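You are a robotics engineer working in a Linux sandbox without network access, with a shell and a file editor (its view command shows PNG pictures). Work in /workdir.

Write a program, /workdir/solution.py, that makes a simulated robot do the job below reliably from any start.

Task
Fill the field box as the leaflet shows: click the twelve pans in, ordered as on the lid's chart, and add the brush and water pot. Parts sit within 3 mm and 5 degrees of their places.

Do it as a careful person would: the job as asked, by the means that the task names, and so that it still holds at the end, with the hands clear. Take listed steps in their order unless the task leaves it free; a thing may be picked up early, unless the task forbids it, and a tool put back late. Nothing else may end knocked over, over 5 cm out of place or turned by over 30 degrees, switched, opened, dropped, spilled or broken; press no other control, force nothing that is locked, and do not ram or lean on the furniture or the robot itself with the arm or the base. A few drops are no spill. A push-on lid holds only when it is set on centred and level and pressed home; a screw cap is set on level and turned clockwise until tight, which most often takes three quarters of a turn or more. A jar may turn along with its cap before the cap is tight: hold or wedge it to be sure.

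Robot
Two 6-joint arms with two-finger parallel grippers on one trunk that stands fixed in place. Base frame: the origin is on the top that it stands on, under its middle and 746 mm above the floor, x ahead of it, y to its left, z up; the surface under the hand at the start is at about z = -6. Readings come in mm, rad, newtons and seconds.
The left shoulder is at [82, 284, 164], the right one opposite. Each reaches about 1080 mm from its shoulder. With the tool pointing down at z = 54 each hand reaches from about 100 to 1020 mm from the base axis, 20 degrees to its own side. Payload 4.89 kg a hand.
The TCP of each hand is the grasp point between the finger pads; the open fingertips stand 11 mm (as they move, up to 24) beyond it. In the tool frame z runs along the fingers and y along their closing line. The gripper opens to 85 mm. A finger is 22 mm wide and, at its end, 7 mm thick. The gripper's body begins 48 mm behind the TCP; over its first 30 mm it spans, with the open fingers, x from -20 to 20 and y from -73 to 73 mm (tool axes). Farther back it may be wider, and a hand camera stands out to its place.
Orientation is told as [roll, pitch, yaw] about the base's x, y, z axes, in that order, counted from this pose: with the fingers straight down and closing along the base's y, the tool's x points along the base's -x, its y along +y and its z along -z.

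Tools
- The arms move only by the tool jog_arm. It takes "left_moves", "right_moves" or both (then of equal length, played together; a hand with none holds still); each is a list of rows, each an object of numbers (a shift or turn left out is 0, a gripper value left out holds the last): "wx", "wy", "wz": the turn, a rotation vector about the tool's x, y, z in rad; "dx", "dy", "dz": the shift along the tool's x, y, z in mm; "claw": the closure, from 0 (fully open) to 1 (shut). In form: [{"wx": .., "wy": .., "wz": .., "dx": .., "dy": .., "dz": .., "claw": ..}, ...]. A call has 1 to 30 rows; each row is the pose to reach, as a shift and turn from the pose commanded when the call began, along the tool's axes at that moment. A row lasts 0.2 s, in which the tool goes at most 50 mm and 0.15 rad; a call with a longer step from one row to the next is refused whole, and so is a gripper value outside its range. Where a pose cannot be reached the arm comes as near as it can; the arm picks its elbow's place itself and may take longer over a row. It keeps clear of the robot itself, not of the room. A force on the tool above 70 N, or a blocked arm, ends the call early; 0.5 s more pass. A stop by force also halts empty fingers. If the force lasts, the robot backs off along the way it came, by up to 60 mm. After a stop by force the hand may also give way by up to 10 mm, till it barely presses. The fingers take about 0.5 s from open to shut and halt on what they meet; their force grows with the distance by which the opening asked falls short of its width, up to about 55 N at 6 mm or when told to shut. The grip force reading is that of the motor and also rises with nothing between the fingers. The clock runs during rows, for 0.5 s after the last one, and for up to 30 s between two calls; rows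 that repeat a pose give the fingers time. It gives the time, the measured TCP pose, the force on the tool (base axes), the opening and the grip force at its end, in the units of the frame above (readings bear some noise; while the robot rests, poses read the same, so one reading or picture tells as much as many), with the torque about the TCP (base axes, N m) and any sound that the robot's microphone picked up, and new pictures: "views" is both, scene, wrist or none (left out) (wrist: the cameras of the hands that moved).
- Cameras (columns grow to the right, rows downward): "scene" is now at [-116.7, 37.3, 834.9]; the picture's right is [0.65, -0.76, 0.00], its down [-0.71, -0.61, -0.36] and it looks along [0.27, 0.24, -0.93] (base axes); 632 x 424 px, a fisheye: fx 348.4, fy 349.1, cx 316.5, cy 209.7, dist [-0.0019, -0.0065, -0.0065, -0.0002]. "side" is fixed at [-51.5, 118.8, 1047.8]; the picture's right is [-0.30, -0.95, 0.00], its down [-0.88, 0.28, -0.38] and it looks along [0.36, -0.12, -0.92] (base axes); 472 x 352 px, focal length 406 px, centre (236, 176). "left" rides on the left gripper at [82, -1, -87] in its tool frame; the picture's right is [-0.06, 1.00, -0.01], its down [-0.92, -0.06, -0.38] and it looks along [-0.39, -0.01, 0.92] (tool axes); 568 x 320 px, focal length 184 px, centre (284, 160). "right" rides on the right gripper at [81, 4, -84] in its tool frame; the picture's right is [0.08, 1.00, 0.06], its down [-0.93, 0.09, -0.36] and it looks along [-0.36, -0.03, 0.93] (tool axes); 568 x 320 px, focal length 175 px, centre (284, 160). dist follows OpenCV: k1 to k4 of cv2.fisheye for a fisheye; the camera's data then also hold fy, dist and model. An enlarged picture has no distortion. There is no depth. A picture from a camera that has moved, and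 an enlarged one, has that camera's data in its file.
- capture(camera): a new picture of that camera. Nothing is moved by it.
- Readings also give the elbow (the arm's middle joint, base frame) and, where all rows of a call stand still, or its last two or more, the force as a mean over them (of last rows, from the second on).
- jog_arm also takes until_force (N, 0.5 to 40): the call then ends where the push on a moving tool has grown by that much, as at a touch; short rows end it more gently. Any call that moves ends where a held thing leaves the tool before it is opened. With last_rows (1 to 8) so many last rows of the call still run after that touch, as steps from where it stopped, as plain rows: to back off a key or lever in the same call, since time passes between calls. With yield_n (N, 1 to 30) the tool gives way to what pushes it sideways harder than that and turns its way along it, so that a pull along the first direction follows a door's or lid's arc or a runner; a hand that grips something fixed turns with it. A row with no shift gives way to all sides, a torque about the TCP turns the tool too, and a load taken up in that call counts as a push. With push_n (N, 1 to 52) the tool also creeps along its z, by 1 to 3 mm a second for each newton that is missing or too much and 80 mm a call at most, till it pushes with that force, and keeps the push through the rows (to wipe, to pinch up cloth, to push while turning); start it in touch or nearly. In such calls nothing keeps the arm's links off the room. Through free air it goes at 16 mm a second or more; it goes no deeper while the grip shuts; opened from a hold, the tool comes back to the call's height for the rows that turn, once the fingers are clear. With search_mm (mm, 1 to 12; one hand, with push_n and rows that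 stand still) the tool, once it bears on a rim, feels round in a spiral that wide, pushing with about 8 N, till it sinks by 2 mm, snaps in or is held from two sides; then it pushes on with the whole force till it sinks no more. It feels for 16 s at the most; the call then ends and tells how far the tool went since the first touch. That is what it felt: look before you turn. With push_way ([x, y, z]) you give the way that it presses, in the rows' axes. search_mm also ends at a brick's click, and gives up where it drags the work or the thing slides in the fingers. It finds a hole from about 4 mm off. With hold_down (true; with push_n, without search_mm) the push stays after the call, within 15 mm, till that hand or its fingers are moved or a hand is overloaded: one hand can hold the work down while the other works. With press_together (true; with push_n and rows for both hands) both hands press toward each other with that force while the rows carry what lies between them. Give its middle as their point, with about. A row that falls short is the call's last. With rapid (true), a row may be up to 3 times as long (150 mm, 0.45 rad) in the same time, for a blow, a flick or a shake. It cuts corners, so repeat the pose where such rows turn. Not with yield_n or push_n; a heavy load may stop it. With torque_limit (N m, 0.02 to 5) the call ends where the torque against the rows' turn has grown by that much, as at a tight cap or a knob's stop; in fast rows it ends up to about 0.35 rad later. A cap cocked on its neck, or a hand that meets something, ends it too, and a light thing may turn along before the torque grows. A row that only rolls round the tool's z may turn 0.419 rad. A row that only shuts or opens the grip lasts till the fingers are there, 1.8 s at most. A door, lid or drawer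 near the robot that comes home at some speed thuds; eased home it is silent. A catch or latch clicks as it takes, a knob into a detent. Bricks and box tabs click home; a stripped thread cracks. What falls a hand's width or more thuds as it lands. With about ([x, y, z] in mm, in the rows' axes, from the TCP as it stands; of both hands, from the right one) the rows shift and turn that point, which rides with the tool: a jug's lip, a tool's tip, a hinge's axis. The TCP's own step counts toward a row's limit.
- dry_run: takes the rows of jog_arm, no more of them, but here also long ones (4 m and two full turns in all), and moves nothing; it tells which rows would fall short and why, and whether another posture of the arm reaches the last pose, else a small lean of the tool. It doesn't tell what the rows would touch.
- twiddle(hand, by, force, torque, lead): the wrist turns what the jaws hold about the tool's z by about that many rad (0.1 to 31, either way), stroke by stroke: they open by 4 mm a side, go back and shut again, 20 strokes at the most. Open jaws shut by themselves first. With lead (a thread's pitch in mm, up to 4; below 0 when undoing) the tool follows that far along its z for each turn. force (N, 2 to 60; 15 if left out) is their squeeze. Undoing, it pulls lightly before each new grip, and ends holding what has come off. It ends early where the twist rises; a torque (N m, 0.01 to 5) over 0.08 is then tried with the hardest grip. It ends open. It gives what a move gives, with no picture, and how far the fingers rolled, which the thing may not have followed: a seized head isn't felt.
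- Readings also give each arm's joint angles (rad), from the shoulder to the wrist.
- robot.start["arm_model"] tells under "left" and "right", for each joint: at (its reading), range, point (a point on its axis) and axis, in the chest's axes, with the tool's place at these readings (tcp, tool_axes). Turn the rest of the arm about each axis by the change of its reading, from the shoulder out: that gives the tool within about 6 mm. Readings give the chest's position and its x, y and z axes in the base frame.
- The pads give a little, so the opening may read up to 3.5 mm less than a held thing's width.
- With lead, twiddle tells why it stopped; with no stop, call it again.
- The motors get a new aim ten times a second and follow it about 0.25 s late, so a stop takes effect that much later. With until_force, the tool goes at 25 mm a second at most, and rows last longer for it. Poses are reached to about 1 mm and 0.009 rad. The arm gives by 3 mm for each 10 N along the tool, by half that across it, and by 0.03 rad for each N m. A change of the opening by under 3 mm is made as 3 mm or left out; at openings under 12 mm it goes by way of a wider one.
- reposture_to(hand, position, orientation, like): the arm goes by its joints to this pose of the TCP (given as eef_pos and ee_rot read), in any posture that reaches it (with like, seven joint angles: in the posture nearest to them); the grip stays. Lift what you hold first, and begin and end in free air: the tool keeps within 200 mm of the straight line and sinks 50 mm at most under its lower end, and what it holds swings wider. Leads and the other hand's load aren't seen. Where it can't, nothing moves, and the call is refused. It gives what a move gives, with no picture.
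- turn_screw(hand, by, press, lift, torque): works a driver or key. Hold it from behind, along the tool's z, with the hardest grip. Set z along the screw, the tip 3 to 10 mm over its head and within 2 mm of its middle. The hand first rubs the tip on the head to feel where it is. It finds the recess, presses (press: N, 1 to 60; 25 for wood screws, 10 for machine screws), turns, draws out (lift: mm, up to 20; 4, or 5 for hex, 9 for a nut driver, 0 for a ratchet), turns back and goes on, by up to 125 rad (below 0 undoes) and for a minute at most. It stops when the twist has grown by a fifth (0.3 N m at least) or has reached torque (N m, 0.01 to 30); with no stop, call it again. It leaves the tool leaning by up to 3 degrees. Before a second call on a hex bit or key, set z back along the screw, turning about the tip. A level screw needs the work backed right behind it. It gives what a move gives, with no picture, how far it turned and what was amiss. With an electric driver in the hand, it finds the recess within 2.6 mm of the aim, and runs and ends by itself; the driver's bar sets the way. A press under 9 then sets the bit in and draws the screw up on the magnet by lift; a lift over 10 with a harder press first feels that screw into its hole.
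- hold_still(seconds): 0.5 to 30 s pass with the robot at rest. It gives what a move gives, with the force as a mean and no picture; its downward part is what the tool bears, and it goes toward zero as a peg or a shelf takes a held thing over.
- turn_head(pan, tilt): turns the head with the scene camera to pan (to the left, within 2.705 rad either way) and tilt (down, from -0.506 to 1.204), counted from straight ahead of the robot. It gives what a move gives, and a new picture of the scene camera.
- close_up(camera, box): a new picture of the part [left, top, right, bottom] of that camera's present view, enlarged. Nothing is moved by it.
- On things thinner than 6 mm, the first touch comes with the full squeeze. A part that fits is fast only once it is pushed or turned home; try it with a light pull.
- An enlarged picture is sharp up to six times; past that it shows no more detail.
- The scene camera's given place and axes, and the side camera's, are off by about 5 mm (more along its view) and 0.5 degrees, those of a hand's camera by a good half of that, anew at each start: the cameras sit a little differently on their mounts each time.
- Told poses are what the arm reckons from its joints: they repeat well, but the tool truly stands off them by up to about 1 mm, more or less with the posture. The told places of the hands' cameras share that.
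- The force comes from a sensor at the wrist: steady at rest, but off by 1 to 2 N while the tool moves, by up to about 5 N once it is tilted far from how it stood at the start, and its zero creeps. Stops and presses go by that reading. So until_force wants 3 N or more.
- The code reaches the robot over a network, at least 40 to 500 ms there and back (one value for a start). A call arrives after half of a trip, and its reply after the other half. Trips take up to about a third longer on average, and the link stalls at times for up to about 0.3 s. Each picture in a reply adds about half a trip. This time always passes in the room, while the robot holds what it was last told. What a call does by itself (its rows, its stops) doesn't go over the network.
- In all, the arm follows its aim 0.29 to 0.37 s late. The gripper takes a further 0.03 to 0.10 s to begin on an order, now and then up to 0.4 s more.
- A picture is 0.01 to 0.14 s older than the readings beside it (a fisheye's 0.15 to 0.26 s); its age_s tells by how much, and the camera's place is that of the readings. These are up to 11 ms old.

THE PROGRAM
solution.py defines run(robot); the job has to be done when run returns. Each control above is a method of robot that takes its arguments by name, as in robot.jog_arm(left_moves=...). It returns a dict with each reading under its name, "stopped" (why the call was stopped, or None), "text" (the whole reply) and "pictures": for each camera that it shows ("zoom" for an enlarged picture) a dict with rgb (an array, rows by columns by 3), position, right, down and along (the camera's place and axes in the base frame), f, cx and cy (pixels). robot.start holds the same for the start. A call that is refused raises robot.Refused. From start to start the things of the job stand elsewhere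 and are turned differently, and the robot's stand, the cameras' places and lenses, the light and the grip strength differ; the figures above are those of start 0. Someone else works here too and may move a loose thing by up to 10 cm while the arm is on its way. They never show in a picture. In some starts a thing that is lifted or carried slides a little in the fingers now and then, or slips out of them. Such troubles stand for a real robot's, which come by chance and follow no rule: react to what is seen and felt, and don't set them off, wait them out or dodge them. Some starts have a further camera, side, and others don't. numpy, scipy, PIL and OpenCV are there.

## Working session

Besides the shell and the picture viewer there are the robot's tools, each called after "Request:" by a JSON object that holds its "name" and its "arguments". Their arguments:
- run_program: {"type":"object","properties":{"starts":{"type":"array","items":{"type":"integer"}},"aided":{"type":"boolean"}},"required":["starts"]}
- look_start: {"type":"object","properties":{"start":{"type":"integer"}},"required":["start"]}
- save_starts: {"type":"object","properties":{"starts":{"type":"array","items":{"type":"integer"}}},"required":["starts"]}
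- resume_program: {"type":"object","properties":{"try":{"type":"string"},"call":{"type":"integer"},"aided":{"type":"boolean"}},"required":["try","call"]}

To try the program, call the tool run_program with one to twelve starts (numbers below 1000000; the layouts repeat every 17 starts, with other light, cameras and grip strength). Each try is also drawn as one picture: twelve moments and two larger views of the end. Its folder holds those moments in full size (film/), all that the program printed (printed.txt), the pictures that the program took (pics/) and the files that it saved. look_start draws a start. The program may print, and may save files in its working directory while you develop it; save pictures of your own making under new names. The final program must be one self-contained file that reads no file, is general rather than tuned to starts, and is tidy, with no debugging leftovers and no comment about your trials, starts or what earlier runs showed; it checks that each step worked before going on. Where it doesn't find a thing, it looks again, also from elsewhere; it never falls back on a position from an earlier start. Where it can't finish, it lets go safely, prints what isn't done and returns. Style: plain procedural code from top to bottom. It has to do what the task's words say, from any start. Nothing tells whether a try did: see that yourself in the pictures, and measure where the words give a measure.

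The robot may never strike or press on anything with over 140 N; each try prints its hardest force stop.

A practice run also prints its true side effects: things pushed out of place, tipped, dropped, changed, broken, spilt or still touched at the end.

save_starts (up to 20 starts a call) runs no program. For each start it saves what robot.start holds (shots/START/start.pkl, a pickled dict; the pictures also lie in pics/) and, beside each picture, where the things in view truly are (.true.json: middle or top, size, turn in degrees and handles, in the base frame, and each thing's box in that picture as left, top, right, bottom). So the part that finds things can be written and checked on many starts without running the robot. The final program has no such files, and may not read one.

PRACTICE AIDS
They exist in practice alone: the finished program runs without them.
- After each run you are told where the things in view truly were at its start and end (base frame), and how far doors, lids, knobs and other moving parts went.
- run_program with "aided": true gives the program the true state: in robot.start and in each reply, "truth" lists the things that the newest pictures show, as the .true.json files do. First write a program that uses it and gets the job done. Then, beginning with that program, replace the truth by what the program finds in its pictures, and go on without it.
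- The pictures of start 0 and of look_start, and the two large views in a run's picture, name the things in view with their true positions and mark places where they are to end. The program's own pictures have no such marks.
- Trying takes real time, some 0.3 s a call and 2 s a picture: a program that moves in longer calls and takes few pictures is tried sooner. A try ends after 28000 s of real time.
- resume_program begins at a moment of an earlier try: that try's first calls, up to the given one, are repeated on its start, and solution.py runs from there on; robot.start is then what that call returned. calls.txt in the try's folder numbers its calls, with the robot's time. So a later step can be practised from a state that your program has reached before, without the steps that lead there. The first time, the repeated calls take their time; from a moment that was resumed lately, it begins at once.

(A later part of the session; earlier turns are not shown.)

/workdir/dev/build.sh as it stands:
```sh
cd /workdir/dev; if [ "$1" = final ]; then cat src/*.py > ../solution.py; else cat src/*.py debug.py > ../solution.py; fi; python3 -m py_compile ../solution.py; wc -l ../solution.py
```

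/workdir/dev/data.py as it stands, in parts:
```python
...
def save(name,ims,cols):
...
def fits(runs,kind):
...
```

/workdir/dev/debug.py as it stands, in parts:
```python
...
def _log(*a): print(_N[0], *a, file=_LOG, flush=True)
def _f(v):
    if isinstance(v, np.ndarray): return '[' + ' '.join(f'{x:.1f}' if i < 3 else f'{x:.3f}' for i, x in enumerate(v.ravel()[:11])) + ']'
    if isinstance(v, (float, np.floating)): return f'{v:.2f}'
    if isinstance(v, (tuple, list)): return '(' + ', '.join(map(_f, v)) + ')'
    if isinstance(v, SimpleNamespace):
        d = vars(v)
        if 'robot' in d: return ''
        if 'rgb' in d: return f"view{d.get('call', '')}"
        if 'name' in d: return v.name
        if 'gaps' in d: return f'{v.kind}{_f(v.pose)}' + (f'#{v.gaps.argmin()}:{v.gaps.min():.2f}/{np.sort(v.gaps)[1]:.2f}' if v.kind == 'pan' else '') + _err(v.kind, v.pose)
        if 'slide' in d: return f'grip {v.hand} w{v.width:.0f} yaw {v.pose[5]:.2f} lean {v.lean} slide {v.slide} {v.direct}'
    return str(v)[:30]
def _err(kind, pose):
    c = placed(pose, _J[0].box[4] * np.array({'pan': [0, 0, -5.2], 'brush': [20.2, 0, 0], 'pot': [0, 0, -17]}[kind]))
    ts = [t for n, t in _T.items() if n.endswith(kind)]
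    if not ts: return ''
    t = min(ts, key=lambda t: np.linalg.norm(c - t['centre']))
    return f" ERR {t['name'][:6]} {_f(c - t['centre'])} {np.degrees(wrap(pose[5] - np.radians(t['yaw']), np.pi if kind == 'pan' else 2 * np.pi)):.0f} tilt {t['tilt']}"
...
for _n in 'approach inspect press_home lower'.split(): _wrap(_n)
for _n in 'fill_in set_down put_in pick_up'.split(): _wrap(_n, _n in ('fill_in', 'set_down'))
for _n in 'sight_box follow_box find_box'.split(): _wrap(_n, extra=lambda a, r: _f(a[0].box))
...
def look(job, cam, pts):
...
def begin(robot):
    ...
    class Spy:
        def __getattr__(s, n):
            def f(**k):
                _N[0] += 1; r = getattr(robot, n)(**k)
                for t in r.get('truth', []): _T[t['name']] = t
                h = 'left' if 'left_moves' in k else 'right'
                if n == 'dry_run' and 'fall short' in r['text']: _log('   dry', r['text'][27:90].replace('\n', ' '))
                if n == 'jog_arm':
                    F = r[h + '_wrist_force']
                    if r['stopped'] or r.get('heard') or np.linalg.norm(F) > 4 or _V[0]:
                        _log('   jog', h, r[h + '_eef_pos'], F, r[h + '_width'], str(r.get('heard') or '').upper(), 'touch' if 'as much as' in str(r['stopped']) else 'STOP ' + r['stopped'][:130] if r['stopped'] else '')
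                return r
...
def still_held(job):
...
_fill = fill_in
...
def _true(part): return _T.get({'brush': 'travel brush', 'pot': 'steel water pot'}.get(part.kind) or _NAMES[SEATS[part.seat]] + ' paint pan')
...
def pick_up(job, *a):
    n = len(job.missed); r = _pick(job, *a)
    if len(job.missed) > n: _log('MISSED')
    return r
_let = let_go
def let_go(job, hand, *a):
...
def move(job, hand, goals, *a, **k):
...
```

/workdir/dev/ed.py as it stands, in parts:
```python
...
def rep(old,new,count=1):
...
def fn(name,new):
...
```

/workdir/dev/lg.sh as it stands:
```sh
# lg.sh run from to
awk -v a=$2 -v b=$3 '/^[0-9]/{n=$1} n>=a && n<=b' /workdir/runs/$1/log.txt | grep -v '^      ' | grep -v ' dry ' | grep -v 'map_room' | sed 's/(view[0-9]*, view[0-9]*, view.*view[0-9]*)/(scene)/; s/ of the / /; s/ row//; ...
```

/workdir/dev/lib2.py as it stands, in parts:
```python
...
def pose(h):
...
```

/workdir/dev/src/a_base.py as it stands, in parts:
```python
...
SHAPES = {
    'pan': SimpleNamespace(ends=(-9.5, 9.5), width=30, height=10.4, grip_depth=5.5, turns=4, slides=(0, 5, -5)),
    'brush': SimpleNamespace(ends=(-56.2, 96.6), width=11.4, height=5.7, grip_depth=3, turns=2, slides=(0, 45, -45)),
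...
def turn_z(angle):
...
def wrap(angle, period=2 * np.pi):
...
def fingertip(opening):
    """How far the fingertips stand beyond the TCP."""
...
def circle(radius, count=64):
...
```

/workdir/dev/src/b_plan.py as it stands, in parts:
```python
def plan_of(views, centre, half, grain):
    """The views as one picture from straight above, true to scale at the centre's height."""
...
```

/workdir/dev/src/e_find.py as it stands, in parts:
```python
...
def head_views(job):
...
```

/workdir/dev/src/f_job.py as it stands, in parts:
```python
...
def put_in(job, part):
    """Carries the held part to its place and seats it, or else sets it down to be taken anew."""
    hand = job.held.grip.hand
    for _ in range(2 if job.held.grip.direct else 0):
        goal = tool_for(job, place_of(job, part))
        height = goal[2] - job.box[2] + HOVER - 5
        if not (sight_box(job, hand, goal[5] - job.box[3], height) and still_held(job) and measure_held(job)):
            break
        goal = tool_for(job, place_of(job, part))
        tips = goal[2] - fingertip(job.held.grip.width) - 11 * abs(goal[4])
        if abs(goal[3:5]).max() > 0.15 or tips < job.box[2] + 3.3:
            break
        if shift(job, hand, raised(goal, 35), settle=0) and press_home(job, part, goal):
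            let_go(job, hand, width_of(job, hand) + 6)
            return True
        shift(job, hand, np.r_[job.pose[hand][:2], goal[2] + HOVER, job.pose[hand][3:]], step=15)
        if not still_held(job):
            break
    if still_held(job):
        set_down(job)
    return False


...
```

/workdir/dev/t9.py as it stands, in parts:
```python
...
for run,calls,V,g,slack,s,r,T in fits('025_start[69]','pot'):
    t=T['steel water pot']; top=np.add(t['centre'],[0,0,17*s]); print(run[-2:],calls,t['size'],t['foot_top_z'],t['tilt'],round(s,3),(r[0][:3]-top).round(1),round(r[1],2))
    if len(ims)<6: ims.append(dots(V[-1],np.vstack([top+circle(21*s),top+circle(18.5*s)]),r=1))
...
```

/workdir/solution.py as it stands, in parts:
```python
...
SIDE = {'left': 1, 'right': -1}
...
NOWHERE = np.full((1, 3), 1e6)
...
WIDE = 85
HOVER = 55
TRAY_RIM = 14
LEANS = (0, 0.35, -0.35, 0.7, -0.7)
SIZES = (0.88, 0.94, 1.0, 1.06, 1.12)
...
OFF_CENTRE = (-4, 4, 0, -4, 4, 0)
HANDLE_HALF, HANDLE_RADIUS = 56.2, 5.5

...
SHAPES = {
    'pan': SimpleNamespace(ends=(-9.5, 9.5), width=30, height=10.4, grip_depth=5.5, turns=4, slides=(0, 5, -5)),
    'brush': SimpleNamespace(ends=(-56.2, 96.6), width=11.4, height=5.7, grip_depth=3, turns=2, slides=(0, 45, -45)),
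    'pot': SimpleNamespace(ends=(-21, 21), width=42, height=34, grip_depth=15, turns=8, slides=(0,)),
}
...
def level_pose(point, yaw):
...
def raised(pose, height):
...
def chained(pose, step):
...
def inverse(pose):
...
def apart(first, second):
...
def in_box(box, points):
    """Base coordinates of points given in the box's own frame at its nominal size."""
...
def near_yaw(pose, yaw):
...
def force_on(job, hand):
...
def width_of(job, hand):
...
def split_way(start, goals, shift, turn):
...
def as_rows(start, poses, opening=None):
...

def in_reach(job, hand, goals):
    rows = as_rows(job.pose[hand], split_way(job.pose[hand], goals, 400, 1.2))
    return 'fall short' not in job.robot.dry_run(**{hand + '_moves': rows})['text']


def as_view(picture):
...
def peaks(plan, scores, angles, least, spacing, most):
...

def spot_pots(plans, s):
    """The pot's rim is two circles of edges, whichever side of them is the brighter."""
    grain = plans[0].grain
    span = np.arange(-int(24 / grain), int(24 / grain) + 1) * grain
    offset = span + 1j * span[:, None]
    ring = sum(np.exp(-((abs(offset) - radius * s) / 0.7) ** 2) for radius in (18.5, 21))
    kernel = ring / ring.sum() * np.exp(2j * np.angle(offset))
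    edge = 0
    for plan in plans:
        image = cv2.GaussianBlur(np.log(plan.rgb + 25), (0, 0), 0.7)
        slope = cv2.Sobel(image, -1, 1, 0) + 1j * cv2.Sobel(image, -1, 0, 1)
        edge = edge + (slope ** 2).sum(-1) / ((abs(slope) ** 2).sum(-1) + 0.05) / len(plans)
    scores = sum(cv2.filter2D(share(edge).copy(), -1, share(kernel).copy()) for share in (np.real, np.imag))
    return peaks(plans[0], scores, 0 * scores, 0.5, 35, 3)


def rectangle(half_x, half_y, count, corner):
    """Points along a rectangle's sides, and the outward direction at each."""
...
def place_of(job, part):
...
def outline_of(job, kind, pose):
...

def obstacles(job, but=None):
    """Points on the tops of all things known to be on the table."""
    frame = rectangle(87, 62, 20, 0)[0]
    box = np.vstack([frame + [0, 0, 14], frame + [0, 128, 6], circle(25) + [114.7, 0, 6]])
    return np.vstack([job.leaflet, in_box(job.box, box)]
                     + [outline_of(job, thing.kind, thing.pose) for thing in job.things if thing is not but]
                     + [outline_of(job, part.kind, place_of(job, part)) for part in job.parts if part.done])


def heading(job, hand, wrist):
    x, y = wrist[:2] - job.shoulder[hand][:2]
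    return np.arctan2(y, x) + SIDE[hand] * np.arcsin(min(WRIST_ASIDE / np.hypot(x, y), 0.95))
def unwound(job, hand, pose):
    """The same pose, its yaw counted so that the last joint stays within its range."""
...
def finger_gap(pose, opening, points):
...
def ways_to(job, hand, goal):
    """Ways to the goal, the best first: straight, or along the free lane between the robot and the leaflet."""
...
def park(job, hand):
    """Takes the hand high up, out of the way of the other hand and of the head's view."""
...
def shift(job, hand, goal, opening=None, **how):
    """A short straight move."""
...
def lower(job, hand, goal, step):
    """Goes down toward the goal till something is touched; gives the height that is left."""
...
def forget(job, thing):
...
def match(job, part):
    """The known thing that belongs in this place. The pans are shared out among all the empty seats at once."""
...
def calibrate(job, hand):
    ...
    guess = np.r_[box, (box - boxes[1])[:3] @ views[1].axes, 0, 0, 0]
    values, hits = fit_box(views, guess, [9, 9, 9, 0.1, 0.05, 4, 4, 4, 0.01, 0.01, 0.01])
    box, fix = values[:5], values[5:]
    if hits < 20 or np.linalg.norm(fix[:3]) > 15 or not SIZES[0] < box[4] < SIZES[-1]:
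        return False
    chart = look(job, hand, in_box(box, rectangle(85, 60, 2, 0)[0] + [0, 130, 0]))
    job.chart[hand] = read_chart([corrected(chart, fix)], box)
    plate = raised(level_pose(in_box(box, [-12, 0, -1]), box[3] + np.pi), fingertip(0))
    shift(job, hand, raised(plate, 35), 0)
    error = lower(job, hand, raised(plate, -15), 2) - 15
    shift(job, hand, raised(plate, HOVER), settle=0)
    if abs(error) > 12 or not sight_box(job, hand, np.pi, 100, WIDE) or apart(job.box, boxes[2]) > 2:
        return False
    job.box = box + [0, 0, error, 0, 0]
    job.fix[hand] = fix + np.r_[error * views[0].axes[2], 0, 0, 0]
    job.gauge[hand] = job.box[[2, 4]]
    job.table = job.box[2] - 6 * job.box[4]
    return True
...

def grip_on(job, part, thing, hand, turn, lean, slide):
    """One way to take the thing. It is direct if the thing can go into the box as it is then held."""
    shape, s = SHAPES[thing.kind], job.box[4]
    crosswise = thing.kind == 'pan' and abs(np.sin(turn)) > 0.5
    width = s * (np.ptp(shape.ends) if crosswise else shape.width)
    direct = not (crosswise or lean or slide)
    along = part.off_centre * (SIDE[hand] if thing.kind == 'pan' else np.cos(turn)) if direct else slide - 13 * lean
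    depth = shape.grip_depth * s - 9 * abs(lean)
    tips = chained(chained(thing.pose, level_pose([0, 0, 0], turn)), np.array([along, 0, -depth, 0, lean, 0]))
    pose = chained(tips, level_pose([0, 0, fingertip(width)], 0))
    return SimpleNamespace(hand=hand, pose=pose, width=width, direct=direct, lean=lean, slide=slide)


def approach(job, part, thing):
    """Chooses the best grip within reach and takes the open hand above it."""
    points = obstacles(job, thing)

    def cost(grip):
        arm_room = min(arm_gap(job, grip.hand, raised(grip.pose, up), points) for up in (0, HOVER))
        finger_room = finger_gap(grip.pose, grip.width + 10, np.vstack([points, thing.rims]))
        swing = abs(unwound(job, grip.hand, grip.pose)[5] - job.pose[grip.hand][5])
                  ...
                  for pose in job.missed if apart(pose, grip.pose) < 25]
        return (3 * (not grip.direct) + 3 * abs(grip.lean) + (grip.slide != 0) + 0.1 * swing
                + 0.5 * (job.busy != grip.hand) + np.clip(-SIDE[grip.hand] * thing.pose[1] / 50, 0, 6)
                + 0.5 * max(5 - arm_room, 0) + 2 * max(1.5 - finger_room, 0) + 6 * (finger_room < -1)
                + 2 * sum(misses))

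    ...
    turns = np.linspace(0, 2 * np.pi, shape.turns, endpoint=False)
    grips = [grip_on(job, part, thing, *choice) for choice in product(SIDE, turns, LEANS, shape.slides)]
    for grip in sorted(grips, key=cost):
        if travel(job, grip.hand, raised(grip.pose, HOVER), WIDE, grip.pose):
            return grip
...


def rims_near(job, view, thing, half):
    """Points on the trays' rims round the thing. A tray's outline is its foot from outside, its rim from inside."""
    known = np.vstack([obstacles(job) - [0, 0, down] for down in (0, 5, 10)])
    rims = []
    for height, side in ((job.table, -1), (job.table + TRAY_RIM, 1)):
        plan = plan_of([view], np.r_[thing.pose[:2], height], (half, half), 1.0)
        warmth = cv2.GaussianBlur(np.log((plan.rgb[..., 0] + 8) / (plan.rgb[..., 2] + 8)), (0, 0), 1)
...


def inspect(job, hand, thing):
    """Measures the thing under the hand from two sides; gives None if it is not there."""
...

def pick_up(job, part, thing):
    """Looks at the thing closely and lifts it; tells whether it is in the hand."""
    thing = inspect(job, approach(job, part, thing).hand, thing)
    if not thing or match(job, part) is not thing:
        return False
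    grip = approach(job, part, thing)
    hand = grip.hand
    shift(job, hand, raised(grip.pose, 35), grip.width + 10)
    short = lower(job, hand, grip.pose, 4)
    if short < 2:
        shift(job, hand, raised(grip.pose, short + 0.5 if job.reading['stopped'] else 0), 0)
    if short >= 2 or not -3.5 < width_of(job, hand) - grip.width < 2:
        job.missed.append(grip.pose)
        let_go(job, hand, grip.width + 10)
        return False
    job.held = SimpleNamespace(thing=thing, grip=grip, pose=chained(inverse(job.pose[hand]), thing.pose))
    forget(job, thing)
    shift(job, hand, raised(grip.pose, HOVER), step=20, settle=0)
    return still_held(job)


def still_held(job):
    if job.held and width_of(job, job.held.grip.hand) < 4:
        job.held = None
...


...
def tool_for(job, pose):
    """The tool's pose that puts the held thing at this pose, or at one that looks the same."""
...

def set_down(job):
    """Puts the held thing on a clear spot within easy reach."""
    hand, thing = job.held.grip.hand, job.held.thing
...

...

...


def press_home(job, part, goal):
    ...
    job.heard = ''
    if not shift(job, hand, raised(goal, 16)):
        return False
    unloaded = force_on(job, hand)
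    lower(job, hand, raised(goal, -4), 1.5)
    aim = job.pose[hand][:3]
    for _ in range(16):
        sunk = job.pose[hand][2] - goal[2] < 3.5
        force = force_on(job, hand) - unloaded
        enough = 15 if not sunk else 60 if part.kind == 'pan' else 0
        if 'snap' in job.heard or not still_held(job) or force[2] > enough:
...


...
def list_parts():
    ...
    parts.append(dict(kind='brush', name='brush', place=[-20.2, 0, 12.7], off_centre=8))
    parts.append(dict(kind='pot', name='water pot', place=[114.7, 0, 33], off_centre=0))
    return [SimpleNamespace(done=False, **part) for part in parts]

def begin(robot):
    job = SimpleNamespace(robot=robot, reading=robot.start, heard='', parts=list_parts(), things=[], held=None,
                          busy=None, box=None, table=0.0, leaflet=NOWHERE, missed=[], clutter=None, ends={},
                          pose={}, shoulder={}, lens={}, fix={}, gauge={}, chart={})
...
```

View /workdir/dev/a.png

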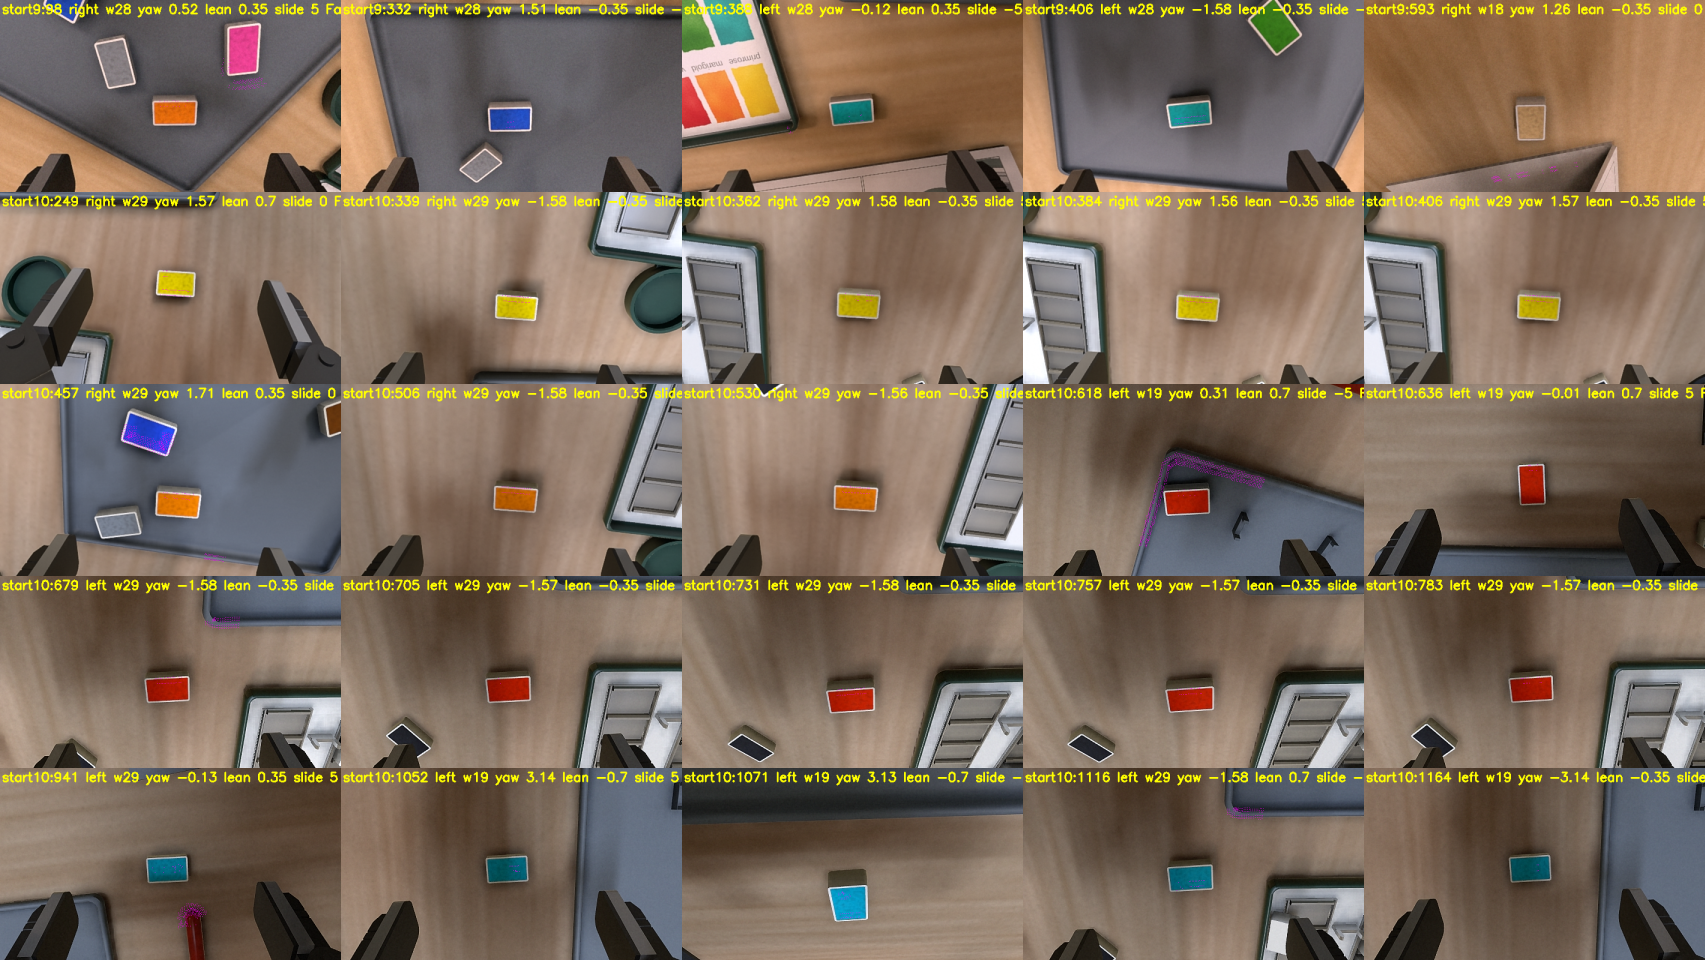

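```bash
cd /workdir/dev; cat > t.py <<'E'
from data import *
ims=[];P=[]
for run,calls,views,guess,slack,s,r,T in fits('02[1-5]*','pot'):
    t=T['steel water pot']
    if t['tilt']>1: continue
    c=np.array(t['centre'])+[0,0,17*s]
    if np.linalg.norm(c[:2]-r[0][:2])>8: continue
    print(run,calls,s,t['size'],(r[0][:3]-c).round(1),round(r[1],2))
    v=views[-1]
    pl=plan_of([v],c,(27,27),0.2); im=pl.rgb.astype(np.uint8).copy()
    for R in (18.5,21):
        for p in circle(R*s,24): cv2.circle(im,(int(135+p[0]/.2+.5),int(135+p[1]/.2+.5)),1,(255,0,255),-1)
    cv2.putText(im,run[4:]+':'+str(calls[-1]),(3,12),0,.45,(255,255,0),1); ims.append(im)
save('a.png',ims[:18],6)
E
python3 t.py
```

```text
024_start2 [651, 653] 0.9487281854709497 [40.0, 40.0, 32.0] [ 0.  -1.  -1.5] 0.78
024_start2 [663] 0.9449901974939375 [40.0, 40.0, 32.0] [ 0.3 -0.4 -0.7] 0.68
024_start2 [675] 0.9449901974939375 [40.0, 40.0, 32.0] [ 0.4 -0.  -1.4] 0.79
024_start2 [694] 0.9449901974939375 [40.0, 40.0, 32.0] [-0.   0.1 -1.4] 0.81
025_start6 [586, 588] 0.9866913594130289 [42.0, 42.0, 34.0] [ 0.2  0.4 -2.1] 0.77
025_start6 [598] 0.9848949166355863 [42.0, 42.0, 34.0] [-0.   0.8 -1.7] 0.64
025_start6 [610] 0.9848949166355863 [42.0, 42.0, 34.0] [ 0.1  0.3 -1.3] 0.78
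025_start6 [629] 0.9848949166355863 [42.0, 42.0, 34.0] [ 0.   0.5 -1.3] 0.79
025_start9 [767, 769] 0.9320823100416226 [39.0, 39.0, 32.0] [ 0.2 -0.4 -2.1] 0.77
025_start9 [779] 0.9320823100416226 [39.0, 39.0, 32.0] [-0.2  1.5 -3.4] 0.64
025_start9 [849] 0.9320823100416226 [39.0, 39.0, 32.0] [-0.3  2.1 -3. ] 0.65
025_start9 [927, 929] 0.9320823100416226 [39.0, 39.0, 32.0] [-0.3  0.6 -1.1] 0.87
025_start9 [939] 0.9320823100416226 [39.0, 39.0, 32.0] [-0.   3.3 -4.6] 0.65
025_start9 [953] 0.9320823100416226 [39.0, 39.0, 32.0] [-0.   0.4 -2.1] 0.76
025_start9 [972] 0.9320823100416226 [39.0, 39.0, 32.0] [-0.2  0.3 -2.1] 0.76
```

View /workdir/dev/a.png

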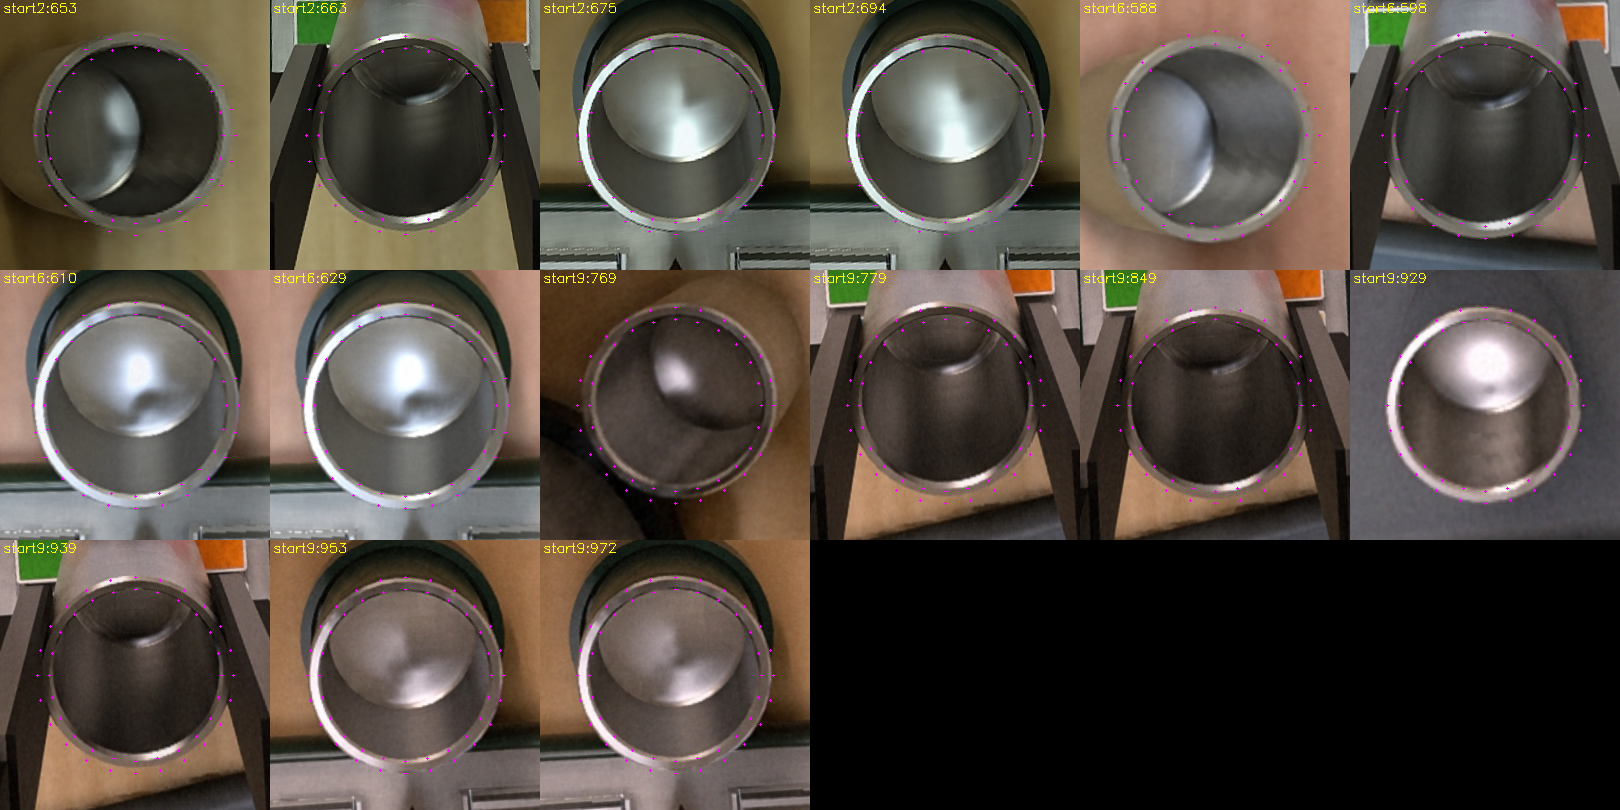

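```bash
cd /workdir/dev; cp -r src src_v2; cat > e7.py <<'E'
from ed import *
rep("HOVER = 55\n","HOVER = 55\nSQUEEZE = 3.2\n")
rep("width=42, height=34, grip_depth=15","width=42, height=32.6, grip_depth=14")
rep("place=[114.7, 0, 33]","place=[114.7, 0, 31.6]")
rep("for radius in (18.5, 21))","for radius in (18.3, 20.8))")
fn('spot_pots','''
def spot_pots(plans, s):
    """The pot's rim is two circles of edges, whichever side of them is the brighter."""
    grain = plans[0].grain
    span = np.arange(-int(24 / grain), int(24 / grain) + 1) * grain
    offset = span + 1j * span[:, None]
    ring = sum(np.exp(-((abs(offset) - radius * s) / 0.7) ** 2) for radius in (18.3, 20.8))
    kernel = ring / ring.sum() * np.exp(2j * np.angle(offset))
    scores = []
    for plan in plans:
        image = cv2.GaussianBlur(np.log(plan.rgb + 25), (0, 0), 0.7)
        slope = cv2.Sobel(image, -1, 1, 0) + 1j * cv2.Sobel(image, -1, 0, 1)
        edge = (slope ** 2).sum(-1) / ((abs(slope) ** 2).sum(-1) + 0.05)
        scores.append(sum(cv2.filter2D(share(edge).copy(), -1, share(kernel).copy()) for share in (np.real, np.imag)))
    return peaks(plans[0], np.min(scores, 0), 0 * scores[0], 0.5, 35, 3)
''')
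fn('obstacles','''
def obstacles(job, but=None):
    """Points on the tops of all things known to be on the table."""
    frame, rails = rectangle(85, 60, 40, 0)[0], rectangle(11.8, 17.3, 6, 0)[0]
    box = [frame + [0, 0, 14], frame + [0, 128, 6], circle(23.5) + [114.7, 0, 8]]
    box += [rails + [*part.place[:2], 3] for part in job.parts if part.kind == 'pan']
    box += [[x, y, 13] for x in CRADLES for y in (-8, 0, 8)]
    return np.vstack([job.leaflet, in_box(job.box, np.vstack(box))]
                     + [outline_of(job, thing.kind, thing.pose) for thing in job.things if thing is not but]
                     + [outline_of(job, part.kind, place_of(job, part)) for part in job.parts if part.done])
''')
rep("HANDLE_HALF, HANDLE_RADIUS =","CRADLES = (-47.3, 23.7)\nHANDLE_HALF, HANDLE_RADIUS =")
fn('in_reach','''
def in_reach(job, hand, goals):
    rows = as_rows(job.pose[hand], split_way(job.pose[hand], goals, 400, 1.2), WIDE)
    return 'fall short' not in job.robot.dry_run(**{hand + '_moves': rows})['text']
''')
fn('travel','''
def travel(job, hand, goal, opening=None, onward=()):
    """Takes the hand to the goal, provided that it can go on from there through the poses onward."""
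    park(job, 'left' if hand == 'right' else 'right')
    goal = unwound(job, hand, goal)
    beyond = [near_yaw(pose, goal[5]) for pose in onward]
    for way in ways_to(job, hand, goal):
        if in_reach(job, hand, way + beyond):
            job.busy = hand
            return move(job, hand, way, opening)
    return False
''')
rep("def grip_on(job, part, thing, hand, turn, lean, slide):","def grip_on(job, part, thing, hand, turn, lean=0, slide=0, spare=10):")
rep("width=width, direct=direct, lean=lean, slide=slide)","width=width, direct=direct, lean=lean, slide=slide, spare=spare)")
rep("finger_gap(grip.pose, grip.width + 10,","finger_gap(grip.pose, grip.width + grip.spare,")
rep("(grip.slide != 0) + 0.1 * swing","(grip.slide != 0) - 0.2 * grip.spare + 0.1 * swing")
rep("thing.pose[1] / 50, 0, 6)","thing.pose[1] / 80, 0, 2)")
rep("product(SIDE, turns, LEANS, shape.slides)]","product(SIDE, turns, LEANS, shape.slides, (10, 4))]")
rep("WIDE, grip.pose):","WIDE, [grip.pose]):")
rep("""    known = np.vstack([obstacles(job) - [0, 0, down] for down in (0, 5, 10)])
""","""    known = np.vstack([obstacles(job) - [0, 0, down] for down in (0, 5, 10)]
                      + [share * outline_of(job, other.kind, other.pose) + (1 - share) * other.pose[:3]
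                         for other in job.things for share in (0.2, 0.6)])
""")
fn('pick_up','''
def pick_up(job, part, thing):
    """Looks at the thing closely and lifts it; tells whether it is in the hand."""
    thing = inspect(job, approach(job, part, thing).hand, thing)
    if not thing or match(job, part) is not thing:
        return False
    grip = approach(job, part, thing)
    hand = grip.hand
    shift(job, hand, raised(grip.pose, 30), grip.width + grip.spare)
    short = lower(job, hand, grip.pose, 3)
    if short < 2:
        shift(job, hand, raised(grip.pose, short + 0.5 if job.reading['stopped'] else 0), grip.width - SQUEEZE)
    if short >= 2 or abs(width_of(job, hand) - grip.width) > 2.2:
        job.missed.append(grip.pose)
        let_go(job, hand, grip.width + grip.spare)
        return False
    job.held = SimpleNamespace(thing=thing, grip=grip, pose=chained(inverse(job.pose[hand]), thing.pose))
    forget(job, thing)
    shift(job, hand, raised(grip.pose, HOVER), step=20, settle=0)
    return still_held(job)
''')
rep("width_of(job, job.held.grip.hand) < 4:","width_of(job, job.held.grip.hand) < job.held.grip.width - 2.4:")
fn('set_down','''
def set_down(job, part):
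    """Puts the held thing on a clear spot from which it can be taken with a direct grip."""
    hand, thing = job.held.grip.hand, job.held.thing
    points = np.vstack([obstacles(job), job.clutter])[:, :2]
    height = job.table + SHAPES[thing.kind].height * job.box[4]
    spots = [level_pose([x, SIDE[hand] * y, height], yaw) for x in range(180, 441, 20) for y in range(-300, 301, 20)
             for yaw in (-np.pi / 2, 0)]
    spots = [spot for spot in spots if min(apart(spot, shoulder) for shoulder in job.shoulder.values()) > 290]
    job.awkward.append(thing.pose)

    def cost(spot):
        room = cdist(outline_of(job, thing.kind, spot)[::4, :2], points).min()
        return (-min(room, 30) + 0.02 * apart(spot, np.array([330, SIDE[hand] * 150]))
                + 10 * sum(apart(spot, pose) < 30 for pose in job.awkward))

    for spot in sorted(spots, key=cost)[:40]:
        goal = tool_for(job, spot)
        again = grip_on(job, part, SimpleNamespace(kind=thing.kind, pose=spot), hand, np.pi * (hand == 'right')).pose
        if travel(job, hand, raised(goal, HOVER), onward=[goal, again]):
            if lower(job, hand, raised(goal, -6), 3) < 22 and still_held(job):
                thing.pose, thing.rims = chained(job.pose[hand], job.held.pose), NOWHERE
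                job.things.insert(0, thing)
                let_go(job, hand, width_of(job, hand) + 10)
            shift(job, hand, raised(goal, HOVER), settle=0)
        if not still_held(job):
            return
    raise RuntimeError('there is no clear spot to set a part down')
''')
rep("        set_down(job)\n","        set_down(job, part)\n")
rep("missed=[], clutter","missed=[], awkward=[], clutter")
rep("""    if not shift(job, hand, raised(goal, 16)):
        return False
    unloaded = force_on(job, hand)
    lower(job, hand, raised(goal, -4), 1.5)
""","""    if not shift(job, hand, raised(goal, 16)):
        return False
    unloaded = force_on(job, hand)
    on_edge = lower(job, hand, raised(goal, -4), 1.5) > 7
    if part.kind == 'pan':
        shift(job, hand, job.pose[hand], 0, settle=1)
    elif part.kind == 'pot' and on_edge:
        shift(job, hand, job.pose[hand], push_n=8, search_mm=5)
""")
rep("""    shift(job, hand, raised(plate, 35), 0)
    error = lower(job, hand, raised(plate, -15), 2) - 15""","""    shift(job, hand, raised(plate, 35), 0)
    error = lower(job, hand, raised(plate, -15), 1.2) - 15""")
E
python3 e7.py
python3 - <<'E'
s=open('/workdir/dev/debug.py').read()
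s=s.replace("'pot': [0, 0, -17]","'pot': [0, 0, -15.6]").replace("slide {v.slide} {v.direct}","slide {v.slide} sp {v.spare} {v.direct}")
s=s.replace("                if n == 'jog_arm':\n","                if 'search_mm' in k: _log('SEARCH', r['text'][:300].replace('\\n', ' '))\n                if n == 'jog_arm':\n")
s=s.replace("    if len(job.missed) > n: _log('MISSED')\n","    if len(job.missed) > n: _log('MISSED')\n    if r: _log('   width', width_of(job, job.busy), _f(job.held.grip.width), job.reading[job.busy + '_grasp_force'])\n")
open('/workdir/dev/debug.py','w').write(s)
E
echo 'cd /workdir/dev; if [ "$1" = final ]; then cat src/*.py > ../solution.py; else cat src/*.py debug.py $1 > ../solution.py; fi; python3 -m py_compile ../solution.py; wc -l ../solution.py' > build.sh
cat > x_pot.py <<'E'

_lp = list_parts
def list_parts(): return [p for i, p in enumerate(_lp()) if i in (0, 1, 13)]
_ph = press_home
def press_home(job, part, goal): return _ph(job, part, goal + level_pose([2, 2, 0], 0) * (part.kind == 'pot'))
E
sh build.sh x_pot.py
```

```text
1253 ../solution.py
```

Request:
{"name": "run_program", "arguments": {"starts": [7], "aided": true}}

```text
start 7: the program ran to its end; ended at 298 s after 192 calls; force stops 0; side effects: none; picture: runs/026_start7/film.png
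truly, at the start (base frame, mm): field box middle [302.0, -45.0, 8.0], turned -74.0 degrees; travel brush middle [277.0, 311.0, 16.0], turned 172.0 degrees; steel water pot middle [551.0, -313.0, 14.0], turned -158.0 degrees; primrose paint pan middle [88.0, -125.0, 3.0], turned 99.0 degrees; marigold paint pan middle [335.0, -221.0, 9.0], turned 62.0 degrees; vermilion paint pan middle [259.0, 222.0, 9.0], turned 9.0 degrees; magenta paint pan middle [351.0, 224.0, 9.0], turned -66.0 degrees; violet paint pan middle [172.0, 41.0, 3.0], turned 168.0 degrees; cobalt paint pan middle [394.0, -216.0, 9.0], turned 9.0 degrees; turquoise paint pan middle [460.0, 196.0, 3.0], turned 175.0 degrees; leaf green paint pan middle [323.0, -328.0, 9.0], turned 69.0 degrees; buff paint pan middle [490.0, -171.0, 3.0], turned 175.0 degrees; sepia paint pan middle [353.0, 144.0, 9.0], turned -98.0 degrees; slate paint pan middle [411.0, -298.0, 9.0], turned 6.0 degrees; lamp black paint pan middle [466.0, 137.0, 3.0], turned -167.0 degrees; field box leaflet middle [621.0, -14.0, 131.0], turned -85.0 degrees
truly, at the end (base frame, mm): field box middle [302.0, -45.0, 8.0], turned -74.0 degrees; travel brush middle [277.0, 311.0, 16.0], turned 172.0 degrees; steel water pot middle [326.0, -127.0, 19.0], turned -141.0 degrees; primrose paint pan middle [307.0, 41.0, 9.0], turned -74.0 degrees; marigold paint pan middle [313.0, 19.0, 9.0], turned 106.0 degrees; vermilion paint pan middle [259.0, 222.0, 9.0], turned 9.0 degrees; magenta paint pan middle [351.0, 224.0, 9.0], turned -66.0 degrees; violet paint pan middle [172.0, 41.0, 3.0], turned 168.0 degrees; cobalt paint pan middle [394.0, -216.0, 9.0], turned 9.0 degrees; turquoise paint pan middle [460.0, 196.0, 3.0], turned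 175.0 degrees; leaf green paint pan middle [323.0, -328.0, 9.0], turned 69.0 degrees; buff paint pan middle [490.0, -171.0, 3.0], turned 175.0 degrees; sepia paint pan middle [353.0, 144.0, 9.0], turned -98.0 degrees; slate paint pan middle [411.0, -298.0, 9.0], turned 6.0 degrees; lamp black paint pan middle [466.0, 137.0, 3.0], turned -167.0 degrees
truly, parts that move: field box lid turns from 0 (shut) to 180 (open) degrees: 180 at the start, 180 to 180 on the way, 180 at the end
The field box is filled.
```

```bash
cd /workdir; sh dev/lg.sh 026_start7 58 200 200 | grep -v 'notice\|fit pan (view[0-9]*, '; grep -A2 SEARCH runs/026_start7/log.txt
```

```text
61 follow_box (scene) -> True [294.9 -21.3 3.0 -1.284 0.961] 
61 > fill_in pan 1 back
63 approach grip right w29 yaw -1.41 lean 0 slide 0 sp 10 True 
68 inspect pan[88.2 -126.0 7.0 0 0 1.734]#0:0.08/0.27 ERR primro [0.2 -1.0 -1.0] 0 tilt 0 
70 approach grip right w29 yaw -1.41 lean 0 slide 0 sp 10 True 
72 lower right [88.9 -129.9 25.7 0 0 -1.408] 3 -> -0.05 
74 pick_up pan 1 back pan[87.2 -125.5 10.2 0 0 1.736]#0:0.09/0.30 ERR primro [-0.8 0.5 -53.8] 0 tilt 0 -> True 
74 width 28.8 28.82 25.9
78 sight_box right 3.14 79.25 -> view78 [294.9 -21.3 3.0 -1.284 0.961] 
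79 fit pan (view79) moved [-0.2 -0.2 1.4 -0.001 -0.009 -0.001] q 1.00 ERR primro [0.1 -0.8 0.4] 0 tilt 0
79 measure_held -> True [-4.2 0.1 -17.3 -0.001 -0.005 3.141] 
81 jog right [305.1, 44.7, 47.6] [0.7, 0.3, 0.8] 28.8 
82 jog right [305.7, 45.2, 32.7] [0.3, 0.0, 1.0] 28.8 touch
82 lower right [305.6 45.3 26.8 -0.001 -0.005 1.859] 1.50 -> 5.89 
83 jog right [305.7, 45.2, 32.8] [0.1, -0.7, 0.6] 28.8 
84 jog right [305.8, 45.3, 32.6] [-0.3, -0.9, 5.2] 28.8 
85 jog right [306.0, 45.4, 32.6] [-1.7, -2.7, 10.7] 28.8 
86 jog right [305.9, 45.2, 32.5] [0.0, -0.5, 14.8] 28.8 
87 jog right [305.9, 45.2, 32.5] [-1.3, -1.7, 22.5] 28.8 
88 jog right [306.0, 45.3, 32.4] [-2.2, -3.2, 27.8] 28.8 
89 jog right [305.6, 45.1, 31.2] [-1.5, -1.5, 30.7] 28.8 SNAP 
90 jog right [305.7, 45.1, 31.2] [-0.9, -0.5, 3.2] 28.8 
90 press_home pan 1 back [305.6 45.3 30.8 -0.001 -0.005 1.859] -> True 
90 let_go width 28.8
92 put_in pan 1 back -> True 
95 sight_box right 3.14 100 85 -> view95 [295.0 -21.4 3.0 -1.284 0.961] 
96 fit pan (view96) moved [0.1 -0.1 0.2 0.006 -0.005 -0.005] q 1.00 ERR primro [-0.2 0.0 -0.2] 0 tilt 0
96 check right (pan 1 back) -> None [True_] 
96 fill_in pan 1 back -> None 
96 > fill_in pan 2 back
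98 approach grip right w29 yaw 1.09 lean 0 slide 0 sp 10 True 
103 inspect pan[335.7 -220.0 12.4 0 0 1.081]#1:0.01/0.28 ERR marigo [0.7 1.0 -1.6] -0 tilt 0 
105 approach grip right w29 yaw 1.08 lean 0 slide 0 sp 4 True 
107 lower right [333.9 -223.5 31.1 0 0 1.081] 3 -> 0.13 
109 pick_up pan 2 back pan[339.0 -221.9 10.2 0 0 1.092]#1:0.03/0.26 ERR cobalt [-55.0 -5.9 -3.8] 54 tilt 0 -> True 
109 width 28.8 28.82 27.5
112 sight_box right 3.14 79.33 -> view112 [294.9 -21.3 3.0 -1.283 0.961] 
113 fit pan (view113) moved [-1.7 0.1 2.2 0.001 0.006 0.006] q 1.00 ERR marigo [-0.2 -0.6 0.8] -1 tilt 0
113 measure_held -> True [1.9 0.2 -16.6 -0.001 0.006 0.003] 
113 > set_down pan 2 back
116 jog right [222.9, -140.4, 24.9] [0.3, -0.2, 1.4] 28.8 touch
116 lower right [222.0 -139.8 17.7 0.001 -0.006 3.138] 3 -> 7.17 
116 let_go width 28.8
119 set_down pan 2 back -> None 
119 put_in pan 2 back -> False 
121 approach grip right w29 yaw -3.14 lean 0 slide 0 sp 10 True 
126 inspect pan[220.0 -140.5 7.7 0 0 0.006]#1:0.04/0.30 ERR marigo [0.0 -0.5 -0.2] 0 tilt 0 
128 approach grip right w29 yaw -3.14 lean 0 slide 0 sp 10 True 
130 lower right [224.0 -140.5 26.4 0 0 -3.135] 3 -> -0.18 
132 pick_up pan 2 back pan[220.9 -140.6 8.4 0.003 0.003 -3.138]#1:0.01/0.28 ERR marigo [0.9 -0.6 -54.6] 0 tilt 0 -> True 
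132 width 28.8 28.82 26.6
135 sight_box right 3.14 79.12 -> view135 [295.1 -21.3 3.0 -1.283 0.961] 
136 fit pan (view136) moved [1.0 -0.1 1.0 -0.003 -0.003 -0.002] q 1.00 ERR marigo [0.0 -0.7 0.8] 0 tilt 0
136 measure_held -> True [3.6 -0.1 -17.5 -0.003 -0.003 3.139] 
138 jog right [313.9, 16.0, 46.6] [-0.8, -0.2, 1.3] 28.8 
139 jog right [314.1, 16.1, 33.3] [0.2, -0.4, 1.4] 28.8 touch
139 lower right [314.2 16.1 27.1 -0.003 -0.003 1.861] 1.50 -> 6.24 
140 jog right [314.1, 16.1, 33.4] [0.2, -0.4, 1.1] 28.8 
141 jog right [314.3, 16.2, 33.3] [-0.4, -1.4, 6.2] 28.8 
142 jog right [314.5, 16.2, 33.3] [-1.4, -2.8, 11.4] 28.8 
143 jog right [314.6, 16.2, 33.2] [-2.6, -4.2, 16.7] 28.8 
144 jog right [314.5, 15.9, 33.2] [-4.2, -3.1, 24.2] 28.8 
145 jog right [314.2, 15.8, 32.3] [-4.0, -4.8, 27.0] 28.8 SNAP 
146 jog right [314.2, 15.9, 32.3] [-0.2, -0.3, 1.0] 28.8 
146 press_home pan 2 back [314.2 16.1 31.1 -0.003 -0.003 1.861] -> True 
146 let_go width 28.8
148 put_in pan 2 back -> True 
151 sight_box right 3.14 100 85 -> view151 [295.0 -21.3 3.0 -1.284 0.961] 
152 fit pan (view152) moved [0.2 -0.1 0.2 0.008 -0.002 -0.004] q 1.00 ERR marigo [0.1 0.3 -0.2] 0 tilt 0
152 check right (pan 2 back) -> None [True_] 
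152 fill_in pan 2 back -> None 
152 > fill_in water pot
154 approach grip right w40 yaw 1.57 lean 0 slide 0 sp 10 True 
159 fit pot (view157, view159) moved [0.0 1.6 -1.6 0 0 0] q 0.83 ERR steel [0.0 -0.4 2.2] 158 tilt 0
159 fit pot (view157, view159) moved [0.0 5.6 -10.0 0 0 0] q 0.84 ERR steel [0.3 -0.4 1.8] 158 tilt 0
159 fit pot (view157, view159) moved [1.2 6.4 -10.0 0 0 0] q 0.64 ERR steel [1.7 -3.5 9.8] 158 tilt 0
159 inspect pot[551.3 -313.4 30.7 0 0 0] ERR steel [0.3 -0.4 1.8] 158 tilt 0 (2.2s)
161 approach grip right w40 yaw 1.57 lean 0 slide 0 sp 10 True 
163 lower right [551.3 -313.4 40.0 0 0 1.571] 3 -> -0.17 
165 pick_up water pot pot[552.0 -312.0 32.7 0 0 0] ERR steel [1.0 1.0 -51.2] 158 tilt 0 -> True (2.4s)
165 width 40.4 40.35 27.8
168 sight_box right 3.14 89.62 -> view168 [295.1 -21.5 3.0 -1.284 0.961] 
169 fit pot (view169) moved [0.0 -0.0 -0.4 -0.002 -0.005 0] q 0.66 ERR steel [-0.7 -0.9 0.4] 158 tilt 0
169 measure_held -> True [0.2 0.1 -9.7 -0.002 -0.005 -1.571] 
171 jog right [328.3, -125.4, 59.5] [-0.3, -0.4, 0.5] 40.4 
172 jog right [328.9, -125.5, 51.6] [0.4, -0.3, 1.2] 40.4 touch
172 lower right [328.6 -125.4 39.0 0.005 -0.002 1.858] 1.50 -> 12.62 
173 SEARCH time: 277.8 left_eef_pos: [468.6, 281.4, 449.2] left_ee_rot: [0.002, 0.004, 0.009] left_wrist_force: [0.0, 0.1, -0.1] left_mean force: [0.13, 0.12, 0.02] left_ft_torque: [-0.04, 0.02, 0.01]
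173 jog right [326.5, -127.9, 44.7] [0.0, -0.6, 1.4] 40.4 STOP stopped in 4 (right hand): it sank and bears again, or is held from two sides; the commanded pose is now the measured one
174 jog right [326.7, -127.7, 44.7] [0.0, -0.6, 1.0] 40.4 
174 press_home water pot [328.6 -125.4 43.0 0.005 -0.002 1.858] -> True 
174 let_go width 40.4
176 put_in water pot -> True 
179 sight_box right 3.14 100 85 -> view179 [294.9 -21.2 3.0 -1.285 0.961] 
182 fit pot (view182) moved [-0.3 0.5 0.2 0 0 0] q 0.79 ERR steel [0.4 0.5 -0.5] 67 tilt 0
182 check right (water pot) -> None [True_] 
182 fill_in water pot -> None 
185 sight_box right 3.14 100 85 -> view185 [294.9 -21.4 3.0 -1.285 0.961] 
186 fit pan (view186) moved [0.0 -0.1 0.2 0.007 -0.006 -0.006] q 1.00 ERR primro [-0.3 0.1 -0.2] 0 tilt 0
187 fit pan (view187) moved [0.0 -0.0 0.3 0.009 -0 -0.003] q 1.00 ERR marigo [0.1 0.4 -0.2] 0 tilt 0
190 fit pot (view190) moved [-0.8 0.2 0.2 0 0 0] q 0.79 ERR steel [-0.0 0.7 -0.5] 67 tilt 0
190 check right (pan 1 back, pan 2 of the back row, water pot) -> None [True_, True_, True_] 
173 SEARCH time: 277.8 left_eef_pos: [468.6, 281.4, 449.2] left_ee_rot: [0.002, 0.004, 0.009] left_wrist_force: [0.0, 0.1, -0.1] left_mean force: [0.13, 0.12, 0.02] left_ft_torque: [-0.04, 0.02, 0.01] left_width: 85.2 left_grasp_force: 0.1 left_joint angles: [0.012, -0.155, 0.0, 1.447, 1.29, 1.573, 0.021] left
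173    jog right [326.5, -127.9, 44.7] [0.0, -0.6, 1.4] 40.4  STOP stopped in row 4 (right hand): it sank and bears again, or is held from two sides; the commanded pose is now the measured one
174    jog right [326.7, -127.7, 44.7] [0.0, -0.6, 1.0] 40.4  
```

```bash
cd /workdir/dev; cat > e7.py <<'E'
from ed import *
rep("grip_depth=5.5, turns=4","grip_depth=5.2, turns=4")
rep("""        tips = goal[2] - fingertip(job.held.grip.width) - 11 * abs(goal[4])
        if abs(goal[3:5]).max() > 0.15 or tips < job.box[2] + 3.3:
""","""        depth = place_of(job, part)[2] - goal[2] + fingertip(job.held.grip.width) + 11 * abs(goal[4])
        if abs(goal[3:5]).max() > 0.15 or not 0.45 < depth / SHAPES[part.kind].grip_depth / job.box[4] < 1.58:
""")
E
python3 e7.py
cat > x_drop.py <<'E'

_rng = np.random.default_rng(); _D = []
def fill_in(job, part):
    if part.kind != 'pan': return
    if part.seat < 2: return _fill(job, part)
    try: thing = match(job, part)
    except Exception: return
    if not thing or not pick_up(job, part, thing): return
    h = job.held.grip.hand
    at = in_box(job.box, [_rng.uniform(-70, 70), _rng.uniform(-45, 60), 95])
    ok = travel(job, h, np.r_[at + [0, 0, 30], 0, 0, SIDE[h] * np.pi / 2], onward=[np.r_[at, 0, 1.5, SIDE[h] * np.pi / 2]])
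    if ok: shift(job, h, np.r_[at, 0, 1.5, SIDE[h] * np.pi / 2])
    shift(job, h, job.pose[h], WIDE); job.held = None
    shift(job, h, np.r_[at + [0, 0, 50], 0, 0, SIDE[h] * np.pi / 2])
    V = head_views(job); t = _true(part); c = np.array(t['centre'])
    _log('LANDED', t, 'boxXY', _f((c - job.box[:3]) @ turn_z(job.box[3])), _f(V[:1]))
    if t['tilt'] < 45: return
    d = dict(t=t, head=[v.call for v in V], round=[], close=[], T=dict(_T), chart=job.chart, at=at)
    for yaw in (0.6, 2.4):
        if travel(job, h, chained(level_pose(np.r_[at[:2], job.table + 150], SIDE[h] * yaw), level_pose([10, 0, 0], 0)), WIDE):
            d['round'].append(look(job, h, np.r_[at[:2], job.table] + circle(130)).call)
    for dy in (-45, 0):
        if travel(job, h, chained(level_pose(c + [0, 0, 78], wrap(np.radians(t['yaw']), np.pi)), level_pose([0, dy, 0], 0)), WIDE): d['close'].append(look(job, h, c + circle(70)).call)
    _D.append(d); _pickle.dump(_D, open('drops.pkl', 'wb'))
    job.parts = [p for p in job.parts if p is not part]
E
sh build.sh x_drop.py
```

```text
1273 ../solution.py
```

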